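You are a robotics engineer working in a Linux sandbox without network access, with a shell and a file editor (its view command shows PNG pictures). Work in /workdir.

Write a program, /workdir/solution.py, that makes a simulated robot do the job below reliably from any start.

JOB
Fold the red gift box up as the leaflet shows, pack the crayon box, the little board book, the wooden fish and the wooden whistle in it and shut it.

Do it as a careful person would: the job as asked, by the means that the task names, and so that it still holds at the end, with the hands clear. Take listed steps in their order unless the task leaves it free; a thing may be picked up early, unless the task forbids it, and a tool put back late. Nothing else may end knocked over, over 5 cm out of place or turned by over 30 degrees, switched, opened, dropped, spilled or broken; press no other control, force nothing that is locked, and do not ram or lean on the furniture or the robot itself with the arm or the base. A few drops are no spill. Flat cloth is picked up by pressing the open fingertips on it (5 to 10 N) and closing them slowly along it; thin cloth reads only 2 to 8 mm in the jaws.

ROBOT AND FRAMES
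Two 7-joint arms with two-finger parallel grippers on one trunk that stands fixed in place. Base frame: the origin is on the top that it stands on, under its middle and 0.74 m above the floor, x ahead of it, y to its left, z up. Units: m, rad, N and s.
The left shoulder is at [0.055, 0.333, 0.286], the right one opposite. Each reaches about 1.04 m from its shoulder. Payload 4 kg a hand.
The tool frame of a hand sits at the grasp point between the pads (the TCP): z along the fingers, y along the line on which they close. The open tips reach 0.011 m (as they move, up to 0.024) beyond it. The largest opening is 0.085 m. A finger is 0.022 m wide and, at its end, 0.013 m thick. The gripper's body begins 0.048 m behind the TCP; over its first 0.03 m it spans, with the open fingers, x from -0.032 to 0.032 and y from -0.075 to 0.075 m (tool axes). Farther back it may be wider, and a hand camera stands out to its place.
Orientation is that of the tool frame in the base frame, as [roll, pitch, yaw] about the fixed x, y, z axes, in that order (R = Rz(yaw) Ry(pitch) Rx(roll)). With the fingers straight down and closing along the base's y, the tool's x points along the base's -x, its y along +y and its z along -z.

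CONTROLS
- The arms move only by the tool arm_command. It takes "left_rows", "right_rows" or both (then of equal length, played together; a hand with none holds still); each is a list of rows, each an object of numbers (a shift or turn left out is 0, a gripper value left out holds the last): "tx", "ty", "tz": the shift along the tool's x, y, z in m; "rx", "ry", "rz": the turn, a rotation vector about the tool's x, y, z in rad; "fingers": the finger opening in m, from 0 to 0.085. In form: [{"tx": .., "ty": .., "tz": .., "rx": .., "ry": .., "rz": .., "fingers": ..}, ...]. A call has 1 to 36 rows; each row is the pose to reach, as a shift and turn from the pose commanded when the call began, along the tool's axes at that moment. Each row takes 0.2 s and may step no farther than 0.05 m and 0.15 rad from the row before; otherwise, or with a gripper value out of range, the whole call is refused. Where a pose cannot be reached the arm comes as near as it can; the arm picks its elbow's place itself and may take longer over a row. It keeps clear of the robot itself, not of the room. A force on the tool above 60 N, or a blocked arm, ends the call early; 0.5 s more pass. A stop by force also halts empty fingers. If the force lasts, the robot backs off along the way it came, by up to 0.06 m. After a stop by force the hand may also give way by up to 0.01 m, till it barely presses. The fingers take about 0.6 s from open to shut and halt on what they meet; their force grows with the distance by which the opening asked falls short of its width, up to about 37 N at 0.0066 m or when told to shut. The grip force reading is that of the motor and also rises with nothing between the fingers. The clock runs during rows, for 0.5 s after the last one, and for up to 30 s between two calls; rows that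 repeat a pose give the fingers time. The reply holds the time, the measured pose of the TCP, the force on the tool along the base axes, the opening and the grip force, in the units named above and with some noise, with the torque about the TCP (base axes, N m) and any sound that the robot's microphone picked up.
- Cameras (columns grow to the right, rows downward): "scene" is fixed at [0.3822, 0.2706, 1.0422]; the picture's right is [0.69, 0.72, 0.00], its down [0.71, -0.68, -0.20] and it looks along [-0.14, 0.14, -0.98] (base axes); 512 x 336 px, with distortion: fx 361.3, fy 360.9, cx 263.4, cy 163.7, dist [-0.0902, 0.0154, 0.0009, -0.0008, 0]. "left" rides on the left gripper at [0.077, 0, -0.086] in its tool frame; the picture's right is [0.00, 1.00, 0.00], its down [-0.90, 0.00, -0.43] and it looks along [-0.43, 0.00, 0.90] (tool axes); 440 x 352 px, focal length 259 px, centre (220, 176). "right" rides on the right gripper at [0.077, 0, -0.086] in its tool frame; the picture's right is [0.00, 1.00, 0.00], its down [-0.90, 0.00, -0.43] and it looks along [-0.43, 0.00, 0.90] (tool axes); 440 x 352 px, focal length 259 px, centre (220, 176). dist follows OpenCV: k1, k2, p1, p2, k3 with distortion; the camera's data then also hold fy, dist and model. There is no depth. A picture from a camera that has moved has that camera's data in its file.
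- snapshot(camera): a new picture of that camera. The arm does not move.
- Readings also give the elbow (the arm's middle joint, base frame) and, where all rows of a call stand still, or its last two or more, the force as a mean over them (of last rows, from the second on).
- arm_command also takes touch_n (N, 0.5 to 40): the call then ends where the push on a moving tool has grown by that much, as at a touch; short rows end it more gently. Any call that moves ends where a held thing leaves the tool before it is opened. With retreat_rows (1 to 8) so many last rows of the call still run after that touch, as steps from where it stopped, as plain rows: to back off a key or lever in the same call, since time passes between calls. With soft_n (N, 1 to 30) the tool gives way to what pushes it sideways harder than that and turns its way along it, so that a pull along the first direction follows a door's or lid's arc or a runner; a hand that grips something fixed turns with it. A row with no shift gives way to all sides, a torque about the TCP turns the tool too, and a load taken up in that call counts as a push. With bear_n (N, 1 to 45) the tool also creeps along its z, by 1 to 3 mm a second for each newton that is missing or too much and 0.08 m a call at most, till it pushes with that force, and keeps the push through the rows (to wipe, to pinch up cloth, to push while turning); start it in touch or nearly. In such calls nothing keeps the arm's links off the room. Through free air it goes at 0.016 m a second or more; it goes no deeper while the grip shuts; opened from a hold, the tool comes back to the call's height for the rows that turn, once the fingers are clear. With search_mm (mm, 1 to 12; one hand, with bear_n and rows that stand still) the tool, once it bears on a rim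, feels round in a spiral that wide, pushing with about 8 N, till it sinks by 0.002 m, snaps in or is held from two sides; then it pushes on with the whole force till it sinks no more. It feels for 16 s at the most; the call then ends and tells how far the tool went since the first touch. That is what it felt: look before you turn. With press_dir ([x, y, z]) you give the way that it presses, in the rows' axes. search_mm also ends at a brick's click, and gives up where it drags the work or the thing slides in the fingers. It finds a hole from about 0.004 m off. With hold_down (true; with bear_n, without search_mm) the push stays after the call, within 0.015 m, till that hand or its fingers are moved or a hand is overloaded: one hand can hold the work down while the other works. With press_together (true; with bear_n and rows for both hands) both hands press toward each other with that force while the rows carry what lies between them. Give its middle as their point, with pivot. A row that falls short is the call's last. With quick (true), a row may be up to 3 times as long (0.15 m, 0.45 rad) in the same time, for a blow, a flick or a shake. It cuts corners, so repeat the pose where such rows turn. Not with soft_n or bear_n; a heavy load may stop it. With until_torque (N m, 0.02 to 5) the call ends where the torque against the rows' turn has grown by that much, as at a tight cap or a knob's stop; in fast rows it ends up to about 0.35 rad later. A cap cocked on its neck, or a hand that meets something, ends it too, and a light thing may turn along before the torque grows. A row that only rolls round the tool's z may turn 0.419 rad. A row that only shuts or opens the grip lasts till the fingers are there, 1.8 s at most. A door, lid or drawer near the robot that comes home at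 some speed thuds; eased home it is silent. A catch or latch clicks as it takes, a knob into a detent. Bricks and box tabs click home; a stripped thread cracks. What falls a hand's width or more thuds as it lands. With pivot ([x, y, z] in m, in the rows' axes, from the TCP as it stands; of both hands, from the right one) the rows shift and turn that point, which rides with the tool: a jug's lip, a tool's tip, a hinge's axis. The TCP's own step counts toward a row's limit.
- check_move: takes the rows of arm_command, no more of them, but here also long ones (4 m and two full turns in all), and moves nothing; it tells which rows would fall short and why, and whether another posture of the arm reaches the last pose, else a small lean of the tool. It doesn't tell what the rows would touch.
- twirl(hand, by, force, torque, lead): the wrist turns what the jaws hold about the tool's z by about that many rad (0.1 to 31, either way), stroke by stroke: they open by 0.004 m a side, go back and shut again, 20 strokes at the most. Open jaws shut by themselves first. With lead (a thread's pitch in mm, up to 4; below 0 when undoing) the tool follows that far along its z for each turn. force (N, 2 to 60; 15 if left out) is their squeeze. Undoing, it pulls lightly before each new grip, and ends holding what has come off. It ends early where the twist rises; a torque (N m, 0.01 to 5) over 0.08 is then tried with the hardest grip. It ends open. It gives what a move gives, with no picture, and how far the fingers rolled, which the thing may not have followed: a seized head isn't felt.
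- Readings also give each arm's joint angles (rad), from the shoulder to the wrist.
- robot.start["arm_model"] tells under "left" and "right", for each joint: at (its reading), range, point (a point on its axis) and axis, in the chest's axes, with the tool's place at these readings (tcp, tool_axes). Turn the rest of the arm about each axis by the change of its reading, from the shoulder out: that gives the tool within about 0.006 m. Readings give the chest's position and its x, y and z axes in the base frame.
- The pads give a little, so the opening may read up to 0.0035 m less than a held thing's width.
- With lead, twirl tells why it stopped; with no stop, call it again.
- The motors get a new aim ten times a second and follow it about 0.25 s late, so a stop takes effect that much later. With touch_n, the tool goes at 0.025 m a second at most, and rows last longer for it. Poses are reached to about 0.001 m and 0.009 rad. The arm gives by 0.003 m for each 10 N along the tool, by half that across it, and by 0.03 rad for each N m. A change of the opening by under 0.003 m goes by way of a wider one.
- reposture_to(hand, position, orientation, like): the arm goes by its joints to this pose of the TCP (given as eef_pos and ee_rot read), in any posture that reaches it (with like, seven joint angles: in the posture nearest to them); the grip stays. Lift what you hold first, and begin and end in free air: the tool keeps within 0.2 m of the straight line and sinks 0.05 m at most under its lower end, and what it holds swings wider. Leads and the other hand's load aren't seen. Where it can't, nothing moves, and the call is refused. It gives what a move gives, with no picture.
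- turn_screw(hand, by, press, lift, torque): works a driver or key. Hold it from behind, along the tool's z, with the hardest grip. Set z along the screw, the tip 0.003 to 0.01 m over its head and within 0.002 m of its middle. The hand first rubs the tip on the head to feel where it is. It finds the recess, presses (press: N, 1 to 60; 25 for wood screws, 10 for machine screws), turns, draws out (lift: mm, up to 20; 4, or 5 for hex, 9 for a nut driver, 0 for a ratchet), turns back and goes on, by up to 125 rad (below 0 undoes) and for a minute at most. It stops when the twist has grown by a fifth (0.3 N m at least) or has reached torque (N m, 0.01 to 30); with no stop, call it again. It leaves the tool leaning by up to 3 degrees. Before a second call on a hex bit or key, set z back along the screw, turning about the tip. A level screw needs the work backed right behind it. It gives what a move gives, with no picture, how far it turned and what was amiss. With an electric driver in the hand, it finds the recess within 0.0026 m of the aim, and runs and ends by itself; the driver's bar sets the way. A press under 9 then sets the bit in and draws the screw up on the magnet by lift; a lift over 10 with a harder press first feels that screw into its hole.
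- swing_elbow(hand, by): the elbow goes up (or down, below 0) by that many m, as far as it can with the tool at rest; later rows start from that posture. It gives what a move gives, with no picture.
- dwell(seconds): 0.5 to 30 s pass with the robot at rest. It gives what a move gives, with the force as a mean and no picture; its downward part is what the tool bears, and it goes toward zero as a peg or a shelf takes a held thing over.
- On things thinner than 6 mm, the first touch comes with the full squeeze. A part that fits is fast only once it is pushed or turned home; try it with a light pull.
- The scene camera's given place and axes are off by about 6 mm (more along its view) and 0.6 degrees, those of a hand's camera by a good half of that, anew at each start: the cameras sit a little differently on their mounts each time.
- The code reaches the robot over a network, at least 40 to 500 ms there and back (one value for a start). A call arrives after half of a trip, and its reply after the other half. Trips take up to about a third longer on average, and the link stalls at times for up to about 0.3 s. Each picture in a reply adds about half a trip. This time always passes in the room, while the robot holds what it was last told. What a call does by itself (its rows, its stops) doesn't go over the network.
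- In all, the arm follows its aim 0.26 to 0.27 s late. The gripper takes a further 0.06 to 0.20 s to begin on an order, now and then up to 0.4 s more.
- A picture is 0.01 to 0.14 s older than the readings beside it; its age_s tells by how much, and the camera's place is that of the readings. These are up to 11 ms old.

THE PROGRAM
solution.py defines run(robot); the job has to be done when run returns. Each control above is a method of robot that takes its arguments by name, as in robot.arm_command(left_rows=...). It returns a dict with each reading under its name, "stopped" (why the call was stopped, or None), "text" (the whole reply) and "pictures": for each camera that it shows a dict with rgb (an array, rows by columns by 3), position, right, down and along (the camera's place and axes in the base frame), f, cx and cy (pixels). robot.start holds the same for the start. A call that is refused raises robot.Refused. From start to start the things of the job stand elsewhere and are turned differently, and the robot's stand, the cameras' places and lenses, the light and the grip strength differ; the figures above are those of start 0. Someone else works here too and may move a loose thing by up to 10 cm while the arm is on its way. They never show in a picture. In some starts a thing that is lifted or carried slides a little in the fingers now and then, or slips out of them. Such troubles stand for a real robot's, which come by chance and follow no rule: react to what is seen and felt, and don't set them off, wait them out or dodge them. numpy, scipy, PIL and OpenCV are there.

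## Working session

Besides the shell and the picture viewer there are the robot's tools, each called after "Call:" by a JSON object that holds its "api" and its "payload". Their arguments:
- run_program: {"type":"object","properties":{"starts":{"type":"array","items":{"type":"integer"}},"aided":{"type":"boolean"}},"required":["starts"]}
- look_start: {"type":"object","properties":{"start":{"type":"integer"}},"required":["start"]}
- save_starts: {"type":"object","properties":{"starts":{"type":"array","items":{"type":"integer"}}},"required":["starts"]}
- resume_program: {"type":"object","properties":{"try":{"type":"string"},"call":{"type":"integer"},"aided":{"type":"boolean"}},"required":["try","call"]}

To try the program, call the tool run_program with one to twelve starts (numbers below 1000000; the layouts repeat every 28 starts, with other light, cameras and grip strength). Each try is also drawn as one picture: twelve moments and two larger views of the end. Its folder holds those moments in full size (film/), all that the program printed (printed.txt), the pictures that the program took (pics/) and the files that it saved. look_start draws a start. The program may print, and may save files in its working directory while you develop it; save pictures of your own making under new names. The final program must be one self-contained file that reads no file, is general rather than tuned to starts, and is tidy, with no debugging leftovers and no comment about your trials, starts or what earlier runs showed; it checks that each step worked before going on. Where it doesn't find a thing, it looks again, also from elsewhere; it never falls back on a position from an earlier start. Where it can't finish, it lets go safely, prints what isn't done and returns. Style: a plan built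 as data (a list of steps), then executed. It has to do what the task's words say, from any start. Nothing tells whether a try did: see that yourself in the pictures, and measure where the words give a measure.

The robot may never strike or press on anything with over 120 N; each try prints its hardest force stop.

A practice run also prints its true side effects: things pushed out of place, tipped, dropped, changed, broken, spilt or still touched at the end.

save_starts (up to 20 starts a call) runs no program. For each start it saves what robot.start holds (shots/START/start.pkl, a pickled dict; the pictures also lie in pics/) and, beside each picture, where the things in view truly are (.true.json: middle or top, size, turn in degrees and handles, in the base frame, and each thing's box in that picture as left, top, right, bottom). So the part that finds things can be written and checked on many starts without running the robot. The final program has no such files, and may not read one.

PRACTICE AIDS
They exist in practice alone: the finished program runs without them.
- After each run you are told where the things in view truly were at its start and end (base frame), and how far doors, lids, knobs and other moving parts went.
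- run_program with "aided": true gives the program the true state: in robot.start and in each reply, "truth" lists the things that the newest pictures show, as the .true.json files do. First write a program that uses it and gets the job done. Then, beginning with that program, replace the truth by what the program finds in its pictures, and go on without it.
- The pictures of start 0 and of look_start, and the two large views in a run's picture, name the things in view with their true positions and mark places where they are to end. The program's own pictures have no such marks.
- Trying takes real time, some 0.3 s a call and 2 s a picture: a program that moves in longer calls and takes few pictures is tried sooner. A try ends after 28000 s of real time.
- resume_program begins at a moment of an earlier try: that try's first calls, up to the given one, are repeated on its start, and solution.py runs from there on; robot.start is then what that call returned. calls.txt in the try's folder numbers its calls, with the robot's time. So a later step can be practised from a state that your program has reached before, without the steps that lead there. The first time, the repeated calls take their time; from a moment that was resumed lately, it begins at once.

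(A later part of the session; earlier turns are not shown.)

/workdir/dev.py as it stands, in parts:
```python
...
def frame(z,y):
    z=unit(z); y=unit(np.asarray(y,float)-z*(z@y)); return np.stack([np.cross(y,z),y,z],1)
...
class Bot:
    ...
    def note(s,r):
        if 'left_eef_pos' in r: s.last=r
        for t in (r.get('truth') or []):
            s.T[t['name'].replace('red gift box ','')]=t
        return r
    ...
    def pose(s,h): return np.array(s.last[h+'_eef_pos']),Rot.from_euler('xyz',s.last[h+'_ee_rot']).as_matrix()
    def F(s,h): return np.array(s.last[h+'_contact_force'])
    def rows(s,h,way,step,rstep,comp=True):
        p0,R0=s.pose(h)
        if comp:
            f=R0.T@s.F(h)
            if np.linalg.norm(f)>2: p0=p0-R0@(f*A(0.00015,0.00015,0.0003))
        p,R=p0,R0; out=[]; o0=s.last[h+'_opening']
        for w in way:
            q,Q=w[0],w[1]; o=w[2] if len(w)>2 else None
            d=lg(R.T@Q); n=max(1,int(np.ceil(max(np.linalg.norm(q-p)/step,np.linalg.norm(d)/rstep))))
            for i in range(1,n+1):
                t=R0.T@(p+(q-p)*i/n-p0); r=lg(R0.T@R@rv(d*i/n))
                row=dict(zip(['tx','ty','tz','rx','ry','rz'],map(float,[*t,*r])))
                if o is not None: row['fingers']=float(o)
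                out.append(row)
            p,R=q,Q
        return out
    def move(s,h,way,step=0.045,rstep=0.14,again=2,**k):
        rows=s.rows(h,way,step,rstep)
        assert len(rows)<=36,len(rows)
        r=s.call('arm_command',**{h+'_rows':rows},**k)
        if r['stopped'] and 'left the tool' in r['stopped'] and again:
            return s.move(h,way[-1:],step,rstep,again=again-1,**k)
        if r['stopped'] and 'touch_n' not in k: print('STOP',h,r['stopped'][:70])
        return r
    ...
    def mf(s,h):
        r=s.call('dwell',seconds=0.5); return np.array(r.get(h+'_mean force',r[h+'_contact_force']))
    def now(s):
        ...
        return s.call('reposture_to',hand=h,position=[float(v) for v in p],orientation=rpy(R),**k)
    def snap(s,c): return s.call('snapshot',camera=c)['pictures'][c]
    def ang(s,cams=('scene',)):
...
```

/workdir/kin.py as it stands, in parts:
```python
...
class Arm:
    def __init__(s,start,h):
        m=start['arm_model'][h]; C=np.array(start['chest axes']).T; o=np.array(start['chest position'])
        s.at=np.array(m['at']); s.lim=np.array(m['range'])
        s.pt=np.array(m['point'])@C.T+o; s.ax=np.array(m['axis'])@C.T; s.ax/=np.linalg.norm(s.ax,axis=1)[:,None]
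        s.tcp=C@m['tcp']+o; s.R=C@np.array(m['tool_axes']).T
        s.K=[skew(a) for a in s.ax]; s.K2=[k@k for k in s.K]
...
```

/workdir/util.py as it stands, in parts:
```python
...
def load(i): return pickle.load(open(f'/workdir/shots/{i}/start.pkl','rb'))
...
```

```bash
cd /workdir
cat > core.py <<'EOF'
import numpy as np
import cv2
from scipy.spatial.transform import Rotation

# ---------------------------------------------------------------- geometry
X, Y, Z = np.eye(3)
HANDS = ("left", "right")
OPEN = 0.085


def vec(*v):
    return np.array(v, float)


def unit(v):
    return v / np.linalg.norm(v, axis=-1, keepdims=True)


def turn(axis, degrees):
    return Rotation.from_rotvec(np.radians(degrees) * np.asarray(axis, float)).as_matrix()


def rotvec(R):
    return Rotation.from_matrix(R).as_rotvec()


def cos(degrees):
    return np.cos(np.radians(degrees))


def sin(degrees):
    return np.sin(np.radians(degrees))


def wrap(degrees):
    return (degrees + 180.0) % 360.0 - 180.0


def other(hand):
    return HANDS[1 - HANDS.index(hand)]


def tool(camera_side, lean=X, by=0.0):
    """Fingers down, the camera toward camera_side, the wrist then leaned toward lean by so many degrees."""
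    x = unit(np.asarray(camera_side, float))
    return turn(unit(np.cross(Z, lean)), by) @ np.stack([x, np.cross(-Z, x), -Z], 1)


def reach(opening):
    """How far the fingertips stand out beyond the TCP."""
    return -0.0328 + np.sqrt(0.057 ** 2 - (opening / 2 - 0.0058) ** 2)


def densify(way, step=0.045, angle=0.135):
    """Poses (position, axes, opening) along a way, at most one row's step apart."""
    out = []
    for (p, R, _), (q, Q, opening) in zip(way, way[1:]):
        d = rotvec(R.T @ Q)
        n = max(1, int(np.ceil(max(np.linalg.norm(q - p) / step, np.linalg.norm(d) / angle))))
        for t in np.arange(1, n + 1) / n:
            out.append((p + (q - p) * t, R @ Rotation.from_rotvec(d * t).as_matrix(), opening))
    return out


class Place:
    """A frame on the table: a thing's middle and its turn."""

    def __init__(self, x, y, yaw):
        self.x, self.y, self.yaw = float(x), float(y), float(wrap(yaw))
        self.p = vec(x, y, 0)
        self.R = np.array([[cos(yaw), -sin(yaw), 0], [sin(yaw), cos(yaw), 0], [0, 0, 1]])

    def point(self, local):
        return np.asarray(local) @ self.R.T + self.p

    def local(self, point):
        return (np.asarray(point) - self.p) @ self.R

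    def way(self, poses):
        return [(self.point(p), self.R @ R, opening) for p, R, opening in poses]

    def __repr__(self):
        return f"({self.x:.4f}, {self.y:.4f}, {self.yaw:.1f} deg)"


# ---------------------------------------------------------------- arm model
UPPER_ARM, FOREARM, WRIST = 0.421, 0.3144, 0.3095
HAND_BALLS = np.array([  # tool x, y, z and radius
    [0, 0, -0.005, 0.026], [0, 0.05, -0.02, 0.02], [0, -0.05, -0.02, 0.02],
    [0, 0.055, -0.055, 0.024], [0, -0.055, -0.055, 0.024], [0, 0.055, -0.085, 0.024], [0, -0.055, -0.085, 0.024],
    [0, 0, -0.075, 0.04], [0, 0, -0.12, 0.045], [0, 0, -0.17, 0.046], [0, 0, -0.22, 0.046], [0, 0, -0.27, 0.05],
    [0.077, 0, -0.1, 0.026], [0.06, 0.025, -0.165, 0.025], [0.06, -0.025, -0.165, 0.025], [-0.042, 0, -0.105, 0.026]])


class Arm:
    """Closed-form posture of one arm with its elbow up, to tell what it reaches and where its links are."""

    def __init__(self, start, hand):
        model = start["arm_model"][hand]
        chest = np.array(start["chest axes"]).T
        self.shoulder = chest @ model["point"][1] + start["chest position"]
        self.shoulder[:2] = (chest @ model["point"][0] + start["chest position"])[:2]
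        self.limit = np.array(model["range"])[:, 1]
        roll = -np.sign(model["axis"][0][2])
        self.sign = vec(-roll, 1, roll, 1, roll, 1, roll)

    def posture(self, P, R):
        """Joint angles, elbow and wrist for tool poses P (..., 3) and R (..., 3, 3)."""
        wrist = P - WRIST * R[..., 2]
        d = np.linalg.norm(wrist - self.shoulder, axis=-1, keepdims=True)
        along = (wrist - self.shoulder) / d
        side = unit(np.cross(Z, along))
        c = np.clip((UPPER_ARM ** 2 + d ** 2 - FOREARM ** 2) / (2 * UPPER_ARM * d), -1, 1)
        upper = c * along + np.sqrt(1 - c ** 2) * np.cross(along, side)
        elbow = self.shoulder + UPPER_ARM * upper
        fore = unit(wrist - elbow)
        ahead = np.cross(side, Z)
        M = np.stack([np.cross(side, fore), side, fore], -2) @ (R * vec(-1, -1, 1))
        bend = (d[..., 0] ** 2 - UPPER_ARM ** 2 - FOREARM ** 2) / (2 * UPPER_ARM * FOREARM)
        q = np.stack([np.arctan2(ahead[..., 1], ahead[..., 0]), np.arctan2((upper * ahead).sum(-1), upper[..., 2]),
                      0 * bend, np.arccos(np.clip(bend, -1, 1)), np.arctan2(M[..., 1, 2], M[..., 0, 2]),
                      np.arccos(np.clip(M[..., 2, 2], -1, 1)), np.arctan2(M[..., 2, 1], -M[..., 2, 0])], -1)
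        return q * self.sign, elbow, wrist

    def slack(self, P, R):
        """The least room (rad) to a joint limit or a singular posture along a way (last axis of P but one)."""
        q = self.posture(P, R)[0]
        room = np.minimum((self.limit - np.abs(q)).min(-1), np.minimum(q[..., 3] - 0.3, q[..., 5] - 0.1)).min(-1)
        jump = np.abs(np.diff(q, axis=-2, prepend=q[..., :1, :])).max((-1, -2))
        return np.where(jump > 3.2, -1.0, room)

    def balls(self, P, R):
        """Centres (..., n, 3) and radii of balls that cover the moving part of the arm."""
        _, elbow, wrist = self.posture(P, R)
        links = [elbow + (wrist - elbow) * t for t in np.linspace(0, 1, 6)]
        links += [self.shoulder + (elbow - self.shoulder) * t for t in (0.25, 0.45, 0.65, 0.85)]
        hand = P[..., None, :] + HAND_BALLS[:, :3] @ np.swapaxes(R, -1, -2)
        return np.concatenate([hand, np.stack(links, -2)], -2), np.r_[HAND_BALLS[:, 3], np.full(len(links), 0.056)]


def gap(a, b):
    """The least distance between two sets of balls."""
    (ca, ra), (cb, rb) = a, b
    return (np.linalg.norm(ca[..., :, None, :] - cb[..., None, :, :], axis=-1) - ra[:, None] - rb).min((-1, -2))


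def arrays(way):
    return np.array([w[0] for w in way]), np.array([w[1] for w in way])


class Failed(Exception):
    """A step could not be done."""


# ---------------------------------------------------------------- moving
TRAVEL_Z = 0.29


class Body:
    """The robot's two hands, moved along ways of poses in the base frame."""

    def __init__(self, robot):
        self.robot, self.last = robot, robot.start
        self.arm = {h: Arm(robot.start, h) for h in HANDS}
        self.aim = {h: self.pose(h) for h in HANDS}
        self.asked = {h: self.opening(h) for h in HANDS}
        self.sounds = []

    def call(self, name, **arguments):
        reply = getattr(self.robot, name)(**arguments)
        if "left_eef_pos" in reply:
            self.last = reply
        self.sounds += [line for line in reply["text"].split("\n") if "sound" in line or "click" in line]
        return reply

    def pose(self, hand):
        return np.array(self.last[hand + "_eef_pos"]), Rotation.from_euler("xyz", self.last[hand + "_ee_rot"]).as_matrix()

    def force(self, hand):
        return np.array(self.last.get(hand + "_mean force", self.last[hand + "_contact_force"]))

    def opening(self, hand):
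        return self.last[hand + "_opening"]

    def here(self, hand):
        return (*self.aim[hand], self.asked[hand])

    def wait(self, seconds):
        self.call("dwell", seconds=float(seconds))

    def picture(self, camera):
        return self.call("snapshot", camera=camera)["pictures"][camera]

    def rows(self, hand, poses):
        p, R = self.aim[hand]
        names = ("tx", "ty", "tz", "rx", "ry", "rz", "fingers")
        return [dict(zip(names, map(float, [*(R.T @ (q - p)), *rotvec(R.T @ Q), o]))) for q, Q, o in poses]

    def play(self, poses, **options):
        """One call with a row for each pose of each hand given. Returns why it stopped, or None."""
        stopped = self.call("arm_command", **{h + "_rows": self.rows(h, w) for h, w in poses.items()}, **options)["stopped"]
        for hand, way in poses.items():
            loaded = np.linalg.norm(self.force(hand)) > 2.5
            self.aim[hand] = way[-1][:2] if loaded and not stopped and not options else self.pose(hand)
            self.asked[hand] = way[-1][2]
        return stopped

    def move(self, hand, way, step=0.045, **options):
        """Follow a way. Going on after a stop that only says that the fingers left the card."""
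        todo = densify([self.here(hand)] + list(way), step)
        for _ in range(40):
            if not todo:
                return None
            todo = densify([self.here(hand), todo[0]]) + todo[1:]
            part, todo = todo[:36], todo[36:]
            stopped = self.play({hand: part}, **options)
            if stopped and "left the tool" not in stopped:
                return stopped
            if stopped:
                row = int(stopped.split("row ")[1].split()[0].strip(":,")) if "row " in stopped else len(part)
                todo = part[max(row - 2, 0):] + todo
        return "it kept stopping"

    def grip(self, hand, opening):
        self.play({hand: [(*self.aim[hand], opening)]})

    def crossing(self, hand, start, end):
        """A way through free air between two poses that keeps the wrist inside its range."""
        (p, R, _), (q, Q, opening) = start, end
        arm = self.arm[hand]

        def split(point, axes):
            lean = np.cross(-Z, axes[:, 2])
            lean *= np.arccos(np.clip(-axes[2, 2], -1, 1)) / max(np.linalg.norm(lean), 1e-9)
            x = Rotation.from_rotvec(-lean).apply(axes[:, 0].copy())
            w = point - WRIST * axes[:, 2] - arm.shoulder
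            return np.r_[lean, np.degrees(np.arctan2(x[1], x[0])), np.hypot(*w[:2]), np.degrees(np.arctan2(w[1], w[0])), point[2]]

        best = None
        a, b = split(p, R), split(q, Q)
        for winding in (0, -360, 360):
            change = b - a
            change[3] = wrap(change[3]) + winding
            way = []
            for t in np.linspace(0, 1, 4 + int(abs(change[3]) / 25)):
                *lean, yaw, radius, bearing, height = a + change * t
                axes = Rotation.from_rotvec(lean).as_matrix() @ tool(vec(cos(yaw), sin(yaw), 0))
                point = arm.shoulder + radius * vec(cos(bearing), sin(bearing), 0) + WRIST * axes[:, 2]
                way.append((vec(point[0], point[1], height), axes, opening))
            room = min(float(arm.slack(*arrays(way))), -0.2) - 1e-4 * abs(change[3])
            if best is None or room > best[0]:
                best = room, way
        return best[1][1:]

    def travel(self, hand, pose, height=TRAVEL_Z):
        """Up, across and down to a pose."""
        p, R, opening = self.here(hand)
        top = (vec(p[0], p[1], max(p[2], height)), R, opening)
        over = (vec(pose[0][0], pose[0][1], max(pose[0][2], height)), pose[1], pose[2])
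        stopped = self.move(hand, [top] + self.crossing(hand, top, over) + [pose])
        if not stopped and self.off(hand, pose) > 0.003:
            stopped = self.move(hand, [pose])
        if stopped or self.off(hand, pose) > 0.004:
            raise Failed(f"the {hand} hand did not get to its place ({stopped}, {self.off(hand, pose):.3f})")

    def off(self, hand, pose):
        p, R = self.pose(hand)
        return max(np.linalg.norm(p - pose[0]), 0.1 * np.linalg.norm(rotvec(R.T @ pose[1])))

    def rest_pose(self, hand):
        side = np.sign(self.arm[hand].shoulder[1])
        return vec(0.33, side * 0.5, 0.32), tool(X), OPEN

    def rest(self, hand):
        self.travel(hand, self.rest_pose(hand))

    def press(self, hand, pose, newtons):
        """Set the fingertips down at a pose and keep them pressed there."""
        p, R, opening = pose
        self.move(hand, [(p + 0.004 * Z, R, opening)])
        self.move(hand, [(p - 0.002 * Z, R, opening)] * 2, step=0.004)
        self.play({hand: [self.here(hand)] * 4}, bear_n=newtons, hold_down=True, press_dir=[float(v) for v in R.T @ -Z])
        if self.force(hand)[2] < 0.5 * newtons:
            raise Failed("the holding hand found nothing to press on")
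EOF
python3 - <<'EOF'
import sys; sys.path.insert(0,'/workdir')
from core import *; from util import load; import kin
s=load(0)
for h in HANDS:
    a=Arm(s,h); k=kin.Arm(s,h)
    for P,R in [(vec(0.3,0,0.02),tool(X)),(vec(0.3,0.1,0.1),tool(Y,vec(1,1,0),30))]:
        q=a.posture(P,R)[0]; p2,R2,_,_=k.fk(q); print(h,q.round(2),(p2-P).round(4),rotvec(R2@R.T).round(3))
EOF
```

```text
left [ 0.94  0.69 -0.    1.99  0.    0.46 -0.94] [-0.0012 -0.0007 -0.0001] [ 0. -0. -0.]
left [ 0.33  0.55 -0.    2.1  -0.64  0.85 -1.39] [-0.0004 -0.0013 -0.    ] [-0.  0. -0.]
right [ 0.94  0.69  0.    1.99 -0.    0.46 -0.94] [-0.0013  0.0006 -0.0002] [-0.  0. -0.]
right [ 1.    1.02 -0.    1.   -0.1   1.63  0.6 ] [-0.0012  0.0004 -0.    ] [-0.  0. -0.]
```

```bash
cd /workdir; ls; cat core.py
```

```text
__pycache__
core.py
dev.py
kin.py
pics
runs
shots
solution.py
start0
util.py
v
import numpy as np
import cv2
from scipy.spatial.transform import Rotation

# ---------------------------------------------------------------- geometry
X, Y, Z = np.eye(3)
HANDS = ("left", "right")
OPEN = 0.085


def vec(*v):
    return np.array(v, float)


def unit(v):
    return v / np.linalg.norm(v, axis=-1, keepdims=True)


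def turn(axis, degrees):
    return Rotation.from_rotvec(np.radians(degrees) * np.asarray(axis, float)).as_matrix()


def rotvec(R):
    return Rotation.from_matrix(R).as_rotvec()


def cos(degrees):
    return np.cos(np.radians(degrees))


def sin(degrees):
    return np.sin(np.radians(degrees))


def wrap(degrees):
    return (degrees + 180.0) % 360.0 - 180.0


def other(hand):
    return HANDS[1 - HANDS.index(hand)]


def tool(camera_side, lean=X, by=0.0):
    """Fingers down, the camera toward camera_side, the wrist then leaned toward lean by so many degrees."""
    x = unit(np.asarray(camera_side, float))
    return turn(unit(np.cross(Z, lean)), by) @ np.stack([x, np.cross(-Z, x), -Z], 1)


def reach(opening):
    """How far the fingertips stand out beyond the TCP."""
    return -0.0328 + np.sqrt(0.057 ** 2 - (opening / 2 - 0.0058) ** 2)


def densify(way, step=0.045, angle=0.135):
    """Poses (position, axes, opening) along a way, at most one row's step apart."""
    out = []
    for (p, R, _), (q, Q, opening) in zip(way, way[1:]):
        d = rotvec(R.T @ Q)
        n = max(1, int(np.ceil(max(np.linalg.norm(q - p) / step, np.linalg.norm(d) / angle))))
        for t in np.arange(1, n + 1) / n:
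            out.append((p + (q - p) * t, R @ Rotation.from_rotvec(d * t).as_matrix(), opening))
    return out


class Place:
    """A frame on the table: a thing's middle and its turn."""

    def __init__(self, x, y, yaw):
        self.x, self.y, self.yaw = float(x), float(y), float(wrap(yaw))
        self.p = vec(x, y, 0)
        self.R = np.array([[cos(yaw), -sin(yaw), 0], [sin(yaw), cos(yaw), 0], [0, 0, 1]])

    def point(self, local):
        return np.asarray(local) @ self.R.T + self.p

    def local(self, point):
        return (np.asarray(point) - self.p) @ self.R

    def way(self, poses):
        return [(self.point(p), self.R @ R, opening) for p, R, opening in poses]

    def __repr__(self):
        return f"({self.x:.4f}, {self.y:.4f}, {self.yaw:.1f} deg)"


# ---------------------------------------------------------------- arm model
UPPER_ARM, FOREARM, WRIST = 0.421, 0.3144, 0.3095
HAND_BALLS = np.array([  # tool x, y, z and radius
    [0, 0, -0.005, 0.026], [0, 0.05, -0.02, 0.02], [0, -0.05, -0.02, 0.02],
    [0, 0.055, -0.055, 0.024], [0, -0.055, -0.055, 0.024], [0, 0.055, -0.085, 0.024], [0, -0.055, -0.085, 0.024],
    [0, 0, -0.075, 0.04], [0, 0, -0.12, 0.045], [0, 0, -0.17, 0.046], [0, 0, -0.22, 0.046], [0, 0, -0.27, 0.05],
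    [0.077, 0, -0.1, 0.026], [0.06, 0.025, -0.165, 0.025], [0.06, -0.025, -0.165, 0.025], [-0.042, 0, -0.105, 0.026]])


class Arm:
    """Closed-form posture of one arm with its elbow up, to tell what it reaches and where its links are."""

    def __init__(self, start, hand):
        model = start["arm_model"][hand]
        chest = np.array(start["chest axes"]).T
        self.shoulder = chest @ model["point"][1] + start["chest position"]
        self.shoulder[:2] = (chest @ model["point"][0] + start["chest position"])[:2]
        self.limit = np.array(model["range"])[:, 1]
        roll = -np.sign(model["axis"][0][2])
        self.sign = vec(-roll, 1, roll, 1, roll, 1, roll)

    def posture(self, P, R):
        """Joint angles, elbow and wrist for tool poses P (..., 3) and R (..., 3, 3)."""
        wrist = P - WRIST * R[..., 2]
        d = np.linalg.norm(wrist - self.shoulder, axis=-1, keepdims=True)
        along = (wrist - self.shoulder) / d
        side = unit(np.cross(Z, along))
        c = np.clip((UPPER_ARM ** 2 + d ** 2 - FOREARM ** 2) / (2 * UPPER_ARM * d), -1, 1)
        upper = c * along + np.sqrt(1 - c ** 2) * np.cross(along, side)
        elbow = self.shoulder + UPPER_ARM * upper
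        fore = unit(wrist - elbow)
        ahead = np.cross(side, Z)
        M = np.stack([np.cross(side, fore), side, fore], -2) @ (R * vec(-1, -1, 1))
        bend = (d[..., 0] ** 2 - UPPER_ARM ** 2 - FOREARM ** 2) / (2 * UPPER_ARM * FOREARM)
        q = np.stack([np.arctan2(ahead[..., 1], ahead[..., 0]), np.arctan2((upper * ahead).sum(-1), upper[..., 2]),
                      0 * bend, np.arccos(np.clip(bend, -1, 1)), np.arctan2(M[..., 1, 2], M[..., 0, 2]),
                      np.arccos(np.clip(M[..., 2, 2], -1, 1)), np.arctan2(M[..., 2, 1], -M[..., 2, 0])], -1)
        return q * self.sign, elbow, wrist

    def slack(self, P, R):
        """The least room (rad) to a joint limit or a singular posture along a way (last axis of P but one)."""
        q = self.posture(P, R)[0]
        room = np.minimum((self.limit - np.abs(q)).min(-1), np.minimum(q[..., 3] - 0.3, q[..., 5] - 0.1)).min(-1)
        jump = np.abs(np.diff(q, axis=-2, prepend=q[..., :1, :])).max((-1, -2))
        return np.where(jump > 3.2, -1.0, room)

    def balls(self, P, R):
        """Centres (..., n, 3) and radii of balls that cover the moving part of the arm."""
        _, elbow, wrist = self.posture(P, R)
        links = [elbow + (wrist - elbow) * t for t in np.linspace(0, 1, 6)]
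        links += [self.shoulder + (elbow - self.shoulder) * t for t in (0.25, 0.45, 0.65, 0.85)]
        hand = P[..., None, :] + HAND_BALLS[:, :3] @ np.swapaxes(R, -1, -2)
        return np.concatenate([hand, np.stack(links, -2)], -2), np.r_[HAND_BALLS[:, 3], np.full(len(links), 0.056)]


def gap(a, b):
    """The least distance between two sets of balls."""
    (ca, ra), (cb, rb) = a, b
    return (np.linalg.norm(ca[..., :, None, :] - cb[..., None, :, :], axis=-1) - ra[:, None] - rb).min((-1, -2))


def arrays(way):
    return np.array([w[0] for w in way]), np.array([w[1] for w in way])


class Failed(Exception):
    """A step could not be done."""


# ---------------------------------------------------------------- moving
TRAVEL_Z = 0.29


class Body:
    """The robot's two hands, moved along ways of poses in the base frame."""

    def __init__(self, robot):
        self.robot, self.last = robot, robot.start
        self.arm = {h: Arm(robot.start, h) for h in HANDS}
        self.aim = {h: self.pose(h) for h in HANDS}
        self.asked = {h: self.opening(h) for h in HANDS}
        self.sounds = []

    def call(self, name, **arguments):
        reply = getattr(self.robot, name)(**arguments)
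        if "left_eef_pos" in reply:
            self.last = reply
        self.sounds += [line for line in reply["text"].split("\n") if "sound" in line or "click" in line]
        return reply

    def pose(self, hand):
        return np.array(self.last[hand + "_eef_pos"]), Rotation.from_euler("xyz", self.last[hand + "_ee_rot"]).as_matrix()

    def force(self, hand):
        return np.array(self.last.get(hand + "_mean force", self.last[hand + "_contact_force"]))

    def opening(self, hand):
        return self.last[hand + "_opening"]

    def here(self, hand):
        return (*self.aim[hand], self.asked[hand])

    def wait(self, seconds):
        self.call("dwell", seconds=float(seconds))

    def picture(self, camera):
        return self.call("snapshot", camera=camera)["pictures"][camera]

    def rows(self, hand, poses):
        p, R = self.aim[hand]
        names = ("tx", "ty", "tz", "rx", "ry", "rz", "fingers")
        return [dict(zip(names, map(float, [*(R.T @ (q - p)), *rotvec(R.T @ Q), o]))) for q, Q, o in poses]

    def play(self, poses, **options):
        """One call with a row for each pose of each hand given. Returns why it stopped, or None."""
        stopped = self.call("arm_command", **{h + "_rows": self.rows(h, w) for h, w in poses.items()}, **options)["stopped"]
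        for hand, way in poses.items():
            loaded = np.linalg.norm(self.force(hand)) > 2.5
            self.aim[hand] = way[-1][:2] if loaded and not stopped and not options else self.pose(hand)
            self.asked[hand] = way[-1][2]
        return stopped

    def move(self, hand, way, step=0.045, **options):
        """Follow a way. Going on after a stop that only says that the fingers left the card."""
        todo = densify([self.here(hand)] + list(way), step)
        for _ in range(40):
            if not todo:
                return None
            todo = densify([self.here(hand), todo[0]]) + todo[1:]
            part, todo = todo[:36], todo[36:]
            stopped = self.play({hand: part}, **options)
            if stopped and "left the tool" not in stopped:
                return stopped
            if stopped:
                row = int(stopped.split("row ")[1].split()[0].strip(":,")) if "row " in stopped else len(part)
                todo = part[max(row - 2, 0):] + todo
        return "it kept stopping"

    def grip(self, hand, opening):
        self.play({hand: [(*self.aim[hand], opening)]})

    def crossing(self, hand, start, end):
        """A way through free air between two poses that keeps the wrist inside its range."""
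        (p, R, _), (q, Q, opening) = start, end
        arm = self.arm[hand]

        def split(point, axes):
            lean = np.cross(-Z, axes[:, 2])
            lean *= np.arccos(np.clip(-axes[2, 2], -1, 1)) / max(np.linalg.norm(lean), 1e-9)
            x = Rotation.from_rotvec(-lean).apply(axes[:, 0].copy())
            w = point - WRIST * axes[:, 2] - arm.shoulder
            return np.r_[lean, np.degrees(np.arctan2(x[1], x[0])), np.hypot(*w[:2]), np.degrees(np.arctan2(w[1], w[0])), point[2]]

        best = None
        a, b = split(p, R), split(q, Q)
        for winding in (0, -360, 360):
            change = b - a
            change[3] = wrap(change[3]) + winding
            way = []
            for t in np.linspace(0, 1, 4 + int(abs(change[3]) / 25)):
                *lean, yaw, radius, bearing, height = a + change * t
                axes = Rotation.from_rotvec(lean).as_matrix() @ tool(vec(cos(yaw), sin(yaw), 0))
                point = arm.shoulder + radius * vec(cos(bearing), sin(bearing), 0) + WRIST * axes[:, 2]
                way.append((vec(point[0], point[1], height), axes, opening))
            room = min(float(arm.slack(*arrays(way))), -0.2) - 1e-4 * abs(change[3])
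            if best is None or room > best[0]:
                best = room, way
        return best[1][1:]

    def travel(self, hand, pose, height=TRAVEL_Z):
        """Up, across and down to a pose."""
        p, R, opening = self.here(hand)
        top = (vec(p[0], p[1], max(p[2], height)), R, opening)
        over = (vec(pose[0][0], pose[0][1], max(pose[0][2], height)), pose[1], pose[2])
        stopped = self.move(hand, [top] + self.crossing(hand, top, over) + [pose])
        if not stopped and self.off(hand, pose) > 0.003:
            stopped = self.move(hand, [pose])
        if stopped or self.off(hand, pose) > 0.004:
            raise Failed(f"the {hand} hand did not get to its place ({stopped}, {self.off(hand, pose):.3f})")

    def off(self, hand, pose):
        p, R = self.pose(hand)
        return max(np.linalg.norm(p - pose[0]), 0.1 * np.linalg.norm(rotvec(R.T @ pose[1])))

    def rest_pose(self, hand):
        side = np.sign(self.arm[hand].shoulder[1])
        return vec(0.33, side * 0.5, 0.32), tool(X), OPEN

    def rest(self, hand):
        self.travel(hand, self.rest_pose(hand))

    def press(self, hand, pose, newtons):
        """Set the fingertips down at a pose and keep them pressed there."""
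        p, R, opening = pose
        self.move(hand, [(p + 0.004 * Z, R, opening)])
        self.move(hand, [(p - 0.002 * Z, R, opening)] * 2, step=0.004)
        self.play({hand: [self.here(hand)] * 4}, bear_n=newtons, hold_down=True, press_dir=[float(v) for v in R.T @ -Z])
        if self.force(hand)[2] < 0.5 * newtons:
            raise Failed("the holding hand found nothing to press on")
```

```bash
cd /workdir; cat dev.py; cat util.py; cat solution.py; ls runs | tail -30
```

```text
import numpy as np, cv2
from scipy.spatial.transform import Rotation as Rot
from util import project, topdown
np.set_printoptions(precision=4,suppress=True,linewidth=200)
A=lambda *v: np.array(v,float)
Z=A(0,0,1)
def unit(v): v=np.asarray(v,float); return v/np.linalg.norm(v)
def rv(v): return Rot.from_rotvec(v).as_matrix()
def lg(R): return Rot.from_matrix(R).as_rotvec()
def rpy(R): return [float(v) for v in Rot.from_matrix(R).as_euler('xyz')]
def frame(z,y):
    z=unit(z); y=unit(np.asarray(y,float)-z*(z@y)); return np.stack([np.cross(y,z),y,z],1)
def framex(z,x):
    z=unit(z); x=unit(np.asarray(x,float)-z*(z@x)); return np.stack([x,np.cross(z,x),z],1)
CAM=A(0.077,0,-0.086)
RC=np.array([[0,1,0],[-0.903,0,-0.43],[-0.43,0,0.903]]).T
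def reach(o):
    # tip beyond TCP at opening o
    return np.interp(o,[0,0.02,0.04,0.06,0.085],[0.024,0.0235,0.0215,0.018,0.011])
class Bot:
    def __init__(s,robot):
        s.r=robot; s.last=robot.start; s.T={}; s.note(robot.start); s.n=0
    def note(s,r):
        if 'left_eef_pos' in r: s.last=r
        for t in (r.get('truth') or []):
            s.T[t['name'].replace('red gift box ','')]=t
        return r
    def call(s,name,**k):
        s.n+=1
        return s.note(getattr(s.r,name)(**k))
    def pose(s,h): return np.array(s.last[h+'_eef_pos']),Rot.from_euler('xyz',s.last[h+'_ee_rot']).as_matrix()
    def F(s,h): return np.array(s.last[h+'_contact_force'])
    def rows(s,h,way,step,rstep,comp=True):
        p0,R0=s.pose(h)
        if comp:
            f=R0.T@s.F(h)
            if np.linalg.norm(f)>2: p0=p0-R0@(f*A(0.00015,0.00015,0.0003))
        p,R=p0,R0; out=[]; o0=s.last[h+'_opening']
        for w in way:
            q,Q=w[0],w[1]; o=w[2] if len(w)>2 else None
            d=lg(R.T@Q); n=max(1,int(np.ceil(max(np.linalg.norm(q-p)/step,np.linalg.norm(d)/rstep))))
            for i in range(1,n+1):
                t=R0.T@(p+(q-p)*i/n-p0); r=lg(R0.T@R@rv(d*i/n))
                row=dict(zip(['tx','ty','tz','rx','ry','rz'],map(float,[*t,*r])))
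                if o is not None: row['fingers']=float(o)
                out.append(row)
            p,R=q,Q
        return out
    def move(s,h,way,step=0.045,rstep=0.14,again=2,**k):
        rows=s.rows(h,way,step,rstep)
        assert len(rows)<=36,len(rows)
        r=s.call('arm_command',**{h+'_rows':rows},**k)
        if r['stopped'] and 'left the tool' in r['stopped'] and again:
            return s.move(h,way[-1:],step,rstep,again=again-1,**k)
        if r['stopped'] and 'touch_n' not in k: print('STOP',h,r['stopped'][:70])
        return r
    def rel(s,h,ds,**k):
        R=s.pose(h)[1]
        r=s.call('arm_command',**{h+'_rows':[dict(zip(['tx','ty','tz'],map(float,R.T@d))) for d in ds]},**k)
        if r['stopped'] and 'touch_n' not in k: print('STOP',h,r['stopped'][:70])
        return r
    def now1(s,n):
        return s.T[n]['now']
    def mf(s,h):
        r=s.call('dwell',seconds=0.5); return np.array(r.get(h+'_mean force',r[h+'_contact_force']))
    def now(s):
        return {''.join(w[0] for w in t['name'].split()[3:]):round(t['now']) for t in s.last.get('truth',[]) if 'now' in t and round(t['now'])}
    def bp(s):
        t=s.T['red gift box']; return A(*t['centre'],t['yaw'],t['tilt'])
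    def grip(s,h,o): return s.call('arm_command',**{h+'_rows':[{'fingers':float(o)}]})
    def rep(s,h,p,R,like=None):
        k={} if like is None else {'like':[float(v) for v in like]}
        return s.call('reposture_to',hand=h,position=[float(v) for v in p],orientation=rpy(R),**k)
    def snap(s,c): return s.call('snapshot',camera=c)['pictures'][c]
    def ang(s,cams=('scene',)):
        seen={}
        for c in cams:
            r=s.call('snapshot',camera=c)
            for t in r.get('truth') or []:
                if 'now' in t: seen[''.join(w[0] for w in t['name'].split()[3:])]=round(t['now'])
        return {k:v for k,v in seen.items() if v!=0}
    def box(s):
        b=s.T['red gift box']; c=A(*b['centre'][:2],0)
        y=np.radians(b['yaw']); u=A(np.cos(y),np.sin(y),0); v=np.cross(Z,u)
        if (A(*s.T['inside']['top'][:2],0)-c)@v<0: u,v=-u,-v
        return c,np.stack([u,v,Z],1)
import numpy as np, cv2, pickle, json, glob
def project(cam, P):
    P=np.asarray(P,float)
    d=P-np.asarray(cam['position'])
    z=d@np.asarray(cam['along']); zz=np.where(z>1e-4,z,np.nan)
    x=d@np.asarray(cam['right'])/zz; y=d@np.asarray(cam['down'])/zz
    if 'dist' in cam:
        k1,k2,p1,p2,k3=cam['dist']
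        r2=x*x+y*y; r2=np.where(r2<1.6,r2,np.nan)
        s=1+k1*r2+k2*r2*r2+k3*r2**3
        x,y=x*s+2*p1*x*y+p2*(r2+2*x*x), y*s+p1*(r2+2*y*y)+2*p2*x*y
    return np.stack([cam['f']*x+cam['cx'], cam.get('fy',cam['f'])*y+cam['cy']],-1)
def topdown(cam,x0,x1,y0,y1,res,z=0.0):
    xs=np.arange(x1,x0,-res); ys=np.arange(y1,y0,-res)
    X,Y=np.meshgrid(xs,ys,indexing='ij')
    uv=np.nan_to_num(project(cam,np.stack([X,Y,np.full_like(X,z)],-1)),nan=-10).astype(np.float32)
    return cv2.remap(np.ascontiguousarray(cam['rgb']),uv[...,0],uv[...,1],cv2.INTER_CUBIC)
def load(i): return pickle.load(open(f'/workdir/shots/{i}/start.pkl','rb'))
def truth(i):
    T={}
    for f in glob.glob(f'/workdir/shots/{i}/pics/*.true.json'):
        for t in json.load(open(f))['things']: T[t['name']]=t
    return T
import sys; sys.path.insert(0,'/workdir')
from dev import *
def run(robot):
    b=Bot(robot)
    b.snap('scene')
    c,B=b.box(); U,V=B[:,0],B[:,1]
    W=lambda u,v,z: c+B@A(u,v,z)
    def at(a,r=0.045,gap=0.0):
        a=np.radians(a); d=-V*np.cos(a)+Z*np.sin(a); n=V*np.sin(a)+Z*np.cos(a)
        return W(0.035,-0.059,0.002)+r*d-(0.0015+gap)*n
    def pose(a,gap=0.0):
        t=np.radians(np.interp(a,[0,90,150],[65,25,15])); R=framex(-Z*np.cos(t)+V*np.sin(t),-V)
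        return at(a,gap=gap)-R@A(-0.011,0,0.024),R
    p,R=pose(60)
    b.move('right',[(p+0.03*Z,R),(p,R)])
    for amax,hold in [(135,0),(135,0),(135,0),(135,10),(135,30),(135,90),(146,0),(146,30)]:
        b.move('right',[pose(a) for a in np.arange(70,amax+1,10)]+[pose(amax)])
        s=(amax,hold,b.now1('front wall'),(B.T@b.F('right')).round(1),b.now())
        while hold>0: b.call('dwell',seconds=min(30,hold)); hold-=30
        f=(B.T@b.F('right')).round(1)
        b.move('right',[pose(a) for a in np.arange(amax,61,-15)]+[(p,R)])
        print(*s,f,'  free',b.now1('front wall'))
003_start26
004_start5
005_start0
006_start0
007_start24
008_start24
009_start24
010_start24
011_start24
012_start24
013_start24
014_start24
015_start24
016_start24
017_start24
018_start24
019_start24
```

View /workdir/start0/pics/000_scene.png

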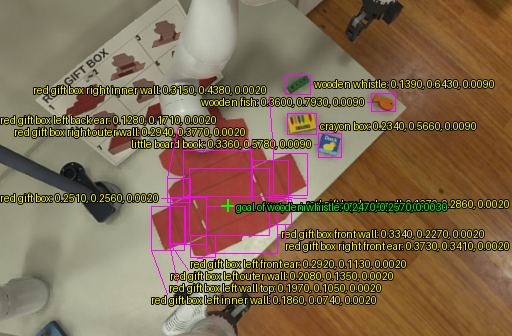

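```bash
cd /workdir; ls v | head -80; ls runs/017_start24 runs/017_start24/*; cat runs/017_start24/printed.txt | head -60; cat shots/24/pics/*scene*.true.json | head -c 3000
```

```text
a.png
b.png
fing.pkl
m0.png
m1.png
m2.png
outl.py
outline.pkl
td.png
runs/017_start24/calls.txt
runs/017_start24/film.png
runs/017_start24/printed.txt
runs/017_start24/solution.py

runs/017_start24:
calls.txt
film
film.png
pics
printed.txt
solution.py

runs/017_start24/film:
00_0s.png
01_21s.png
02_28s.png
03_36s.png
04_42s.png
05_53s.png
06_60s.png
07_78s.png
08_90s.png
09_107s.png
10_114s.png
11_126s.png

runs/017_start24/pics:
000_left.json
000_left.png
000_right.json
000_right.png
000_scene.json
000_scene.png
011_scene.json
011_scene.png
012_right.json
012_right.png
push [  36.  -117.     1.9] [ -1.5 -12.7  -0.5] 2.3 [  0.237  -0.106   0.002 101.      0.   ]
rise [  35.9 -116.7    5.5] [ -1.  -12.8  -0.7] 5.8 [  0.237  -0.106   0.002 101.      0.   ]
rise [  35.9 -115.9    9.2] [ -1.7 -11.6  -1.1] 9.4 [  0.237  -0.106   0.002 101.      0.   ]
rise [  35.5 -114.7   14.2] [ -1.2 -12.1  -1.3] 14.4 [  0.237  -0.106   0.002 101.      0.   ]
rise [  35.7 -112.6   20.5] [ -1.  -11.5  -0.5] 21.0 [  0.237  -0.106   0.002 101.      0.   ]
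rise [  35.4 -109.3   27.4] [ -1.4 -10.    0.7] 28.5 [  0.237  -0.107   0.002 101.      0.   ]
rise [  35.3 -103.5   35.8] [-0.9 -8.7  1.8] 38.2 [  0.237  -0.107   0.002 101.      0.   ]
off [  34.6 -122.8   33.7] [-0.   0.1 -0.1] 15.2 [  0.237  -0.107   0.002 101.      0.   ]
later [  34.5 -122.7   33.7] [-0.2  0.  -0.3] 15.2 [  0.237  -0.107   0.002 101.      0.   ]
60 43.0 [ -0.7 -15.9  10.7] {'fw': 43} [  0.237  -0.107   0.002 101.      0.   ]
  free 14.6 13.7
90 62.0 [ -3.1 -15.5  21.9] {'fw': 62} [  0.236  -0.107   0.002 101.      0.   ]
  free 8.8 8.8
120 116.3 [ 0.6 -2.7  2.3] {'fw': 116} [  0.236  -0.108   0.002 101.      0.   ]
  free 61.3 61.3
150 141.4 [-1.  -5.   8.5] {'fw': 141, 'rfe': -14, 'lfe': -14} [  0.236  -0.108   0.002 101.      0.   ]
  free 75.5 75.5
{"time_s": 0.0, "things": [{"name": "red gift box", "centre": [0.237, -0.106, 0.002], "size": [0.196, 0.118, 0.003], "yaw": 101.0, "tilt": 0, "foot_top_z": [0.0, 0.003], "box": [183, 169, 264, 228]}, {"name": "crayon box", "centre": [0.267, 0.136, 0.009], "size": [0.078, 0.046, 0.017], "yaw": -35.0, "tilt": 0, "foot_top_z": [0.0, 0.017], "box": [284, 232, 318, 262]}, {"name": "red gift box inside", "top": [0.234, -0.107, 0.003], "size": [0.152, 0.091], "yaw": 101.0}, {"name": "little board book", "centre": [0.087, 0.101, 0.009], "size": [0.054, 0.054, 0.017], "yaw": -121.0, "tilt": 0, "foot_top_z": [0.0, 0.017], "box": [302, 168, 330, 195]}, {"name": "wooden fish", "centre": [0.274, 0.302, 0.009], "size": [0.066, 0.036, 0.017], "yaw": 110.0, "tilt": 0, "foot_top_z": [0.0, 0.017], "box": [345, 270, 372, 286]}, {"name": "wooden whistle", "centre": [-0.005, 0.179, 0.009], "size": [0.082, 0.02, 0.017], "yaw": -171.0, "tilt": 0, "foot_top_z": [0.0, 0.017], "box": [348, 151, 361, 180]}, {"name": "red gift box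 front wall", "centre": [0.324, -0.089, 0.002], "moves": "turns", "axis": [0.2, -0.98, 0.0], "pivot": [0.295, -0.094, 0.002], "now": 0.0, "shut_open": [90.0, 0.0], "box": [184, 209, 252, 249]}, {"name": "red gift box left front ear", "centre": [0.347, -0.207, 0.002], "handles": [[0.347, -0.229, 0.002]], "moves": "turns", "axis": [-0.98, -0.2, 0.0], "pivot": [0.344, -0.181, 0.002], "now": -0.0, "shut_open": [90.0, 0.0], "box": [163, 206, 177, 216]}, {"name": "red gift box right front ear", "centre": [0.299, 0.03, 0.002], "handles": [[0.291, 0.05, 0.002]], "moves": "turns", "axis": [0.98, 0.2, 0.0], "pivot": [0.306, 0.005, 0.002], "now": -0.0, "shut_open": [90.0, 0.0], "box": [247, 229, 271, 251]}, {"name": "red gift box left outer wall", "centre": [0.263, -0.231, 0.002], "moves": "turns", "axis": [-0.98, -0.2, 0.0], "pivot": [0.257, -0.202, 0.002], "now": -0.0, "shut_open": [90.0, 0.0], "box": [162, 164, 196, 210]}, {"name": "red gift box left wall top", "centre": [0.269, -0.264, 0.002], "moves": "turns", "axis": [-0.98, -0.2, 0.0], "pivot": [0.269, -0.26, 0.002], "now": 0.0, "shut_open": [90.0, 0.0], "box": [160, 165, 176, 202]}, {"name": "red gift box right outer wall", "centre": [0.212, 0.02, 0.002], "moves": "turns", "axis": [0.98, 0.2, 0.0], "pivot": [0.218, -0.01, 0.002], "now": -0.0, "shut_open": [90.0, 0.0], "box": [253, 187, 286, 234]}, {"name": "red gift box left inner wall", "centre": [0.276, -0.295, 0.002], "handles": [[0.28, -0.316, 0.002]], "moves": "turns", "axis": [-0.98, -0.2, 0.0], "pivot": [0.27, -0.267, 0.002], "now": 0.0, "shut_open": [90.0, 0.0], "box": [141, 160, 174, 202]}, {"name": "red gift box right wall top", "centre": [0.206, 0.052, 0.002], "moves": "turns", "axis": [0.98, 0.2, 0.0], "pivot": [0.206, 0.048, 0.002], "now": -0.0, "shut_open": [90.0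, 0.0], "box": [275, 193, 287, 233]}, {"name": "red gift box back wall", "centre": [0.151, -0.123, 0.002], "moves": "turns", "axis": [-0.2, 0.98, 0.0], "pivot": [0.18, -0.118, 0.
```

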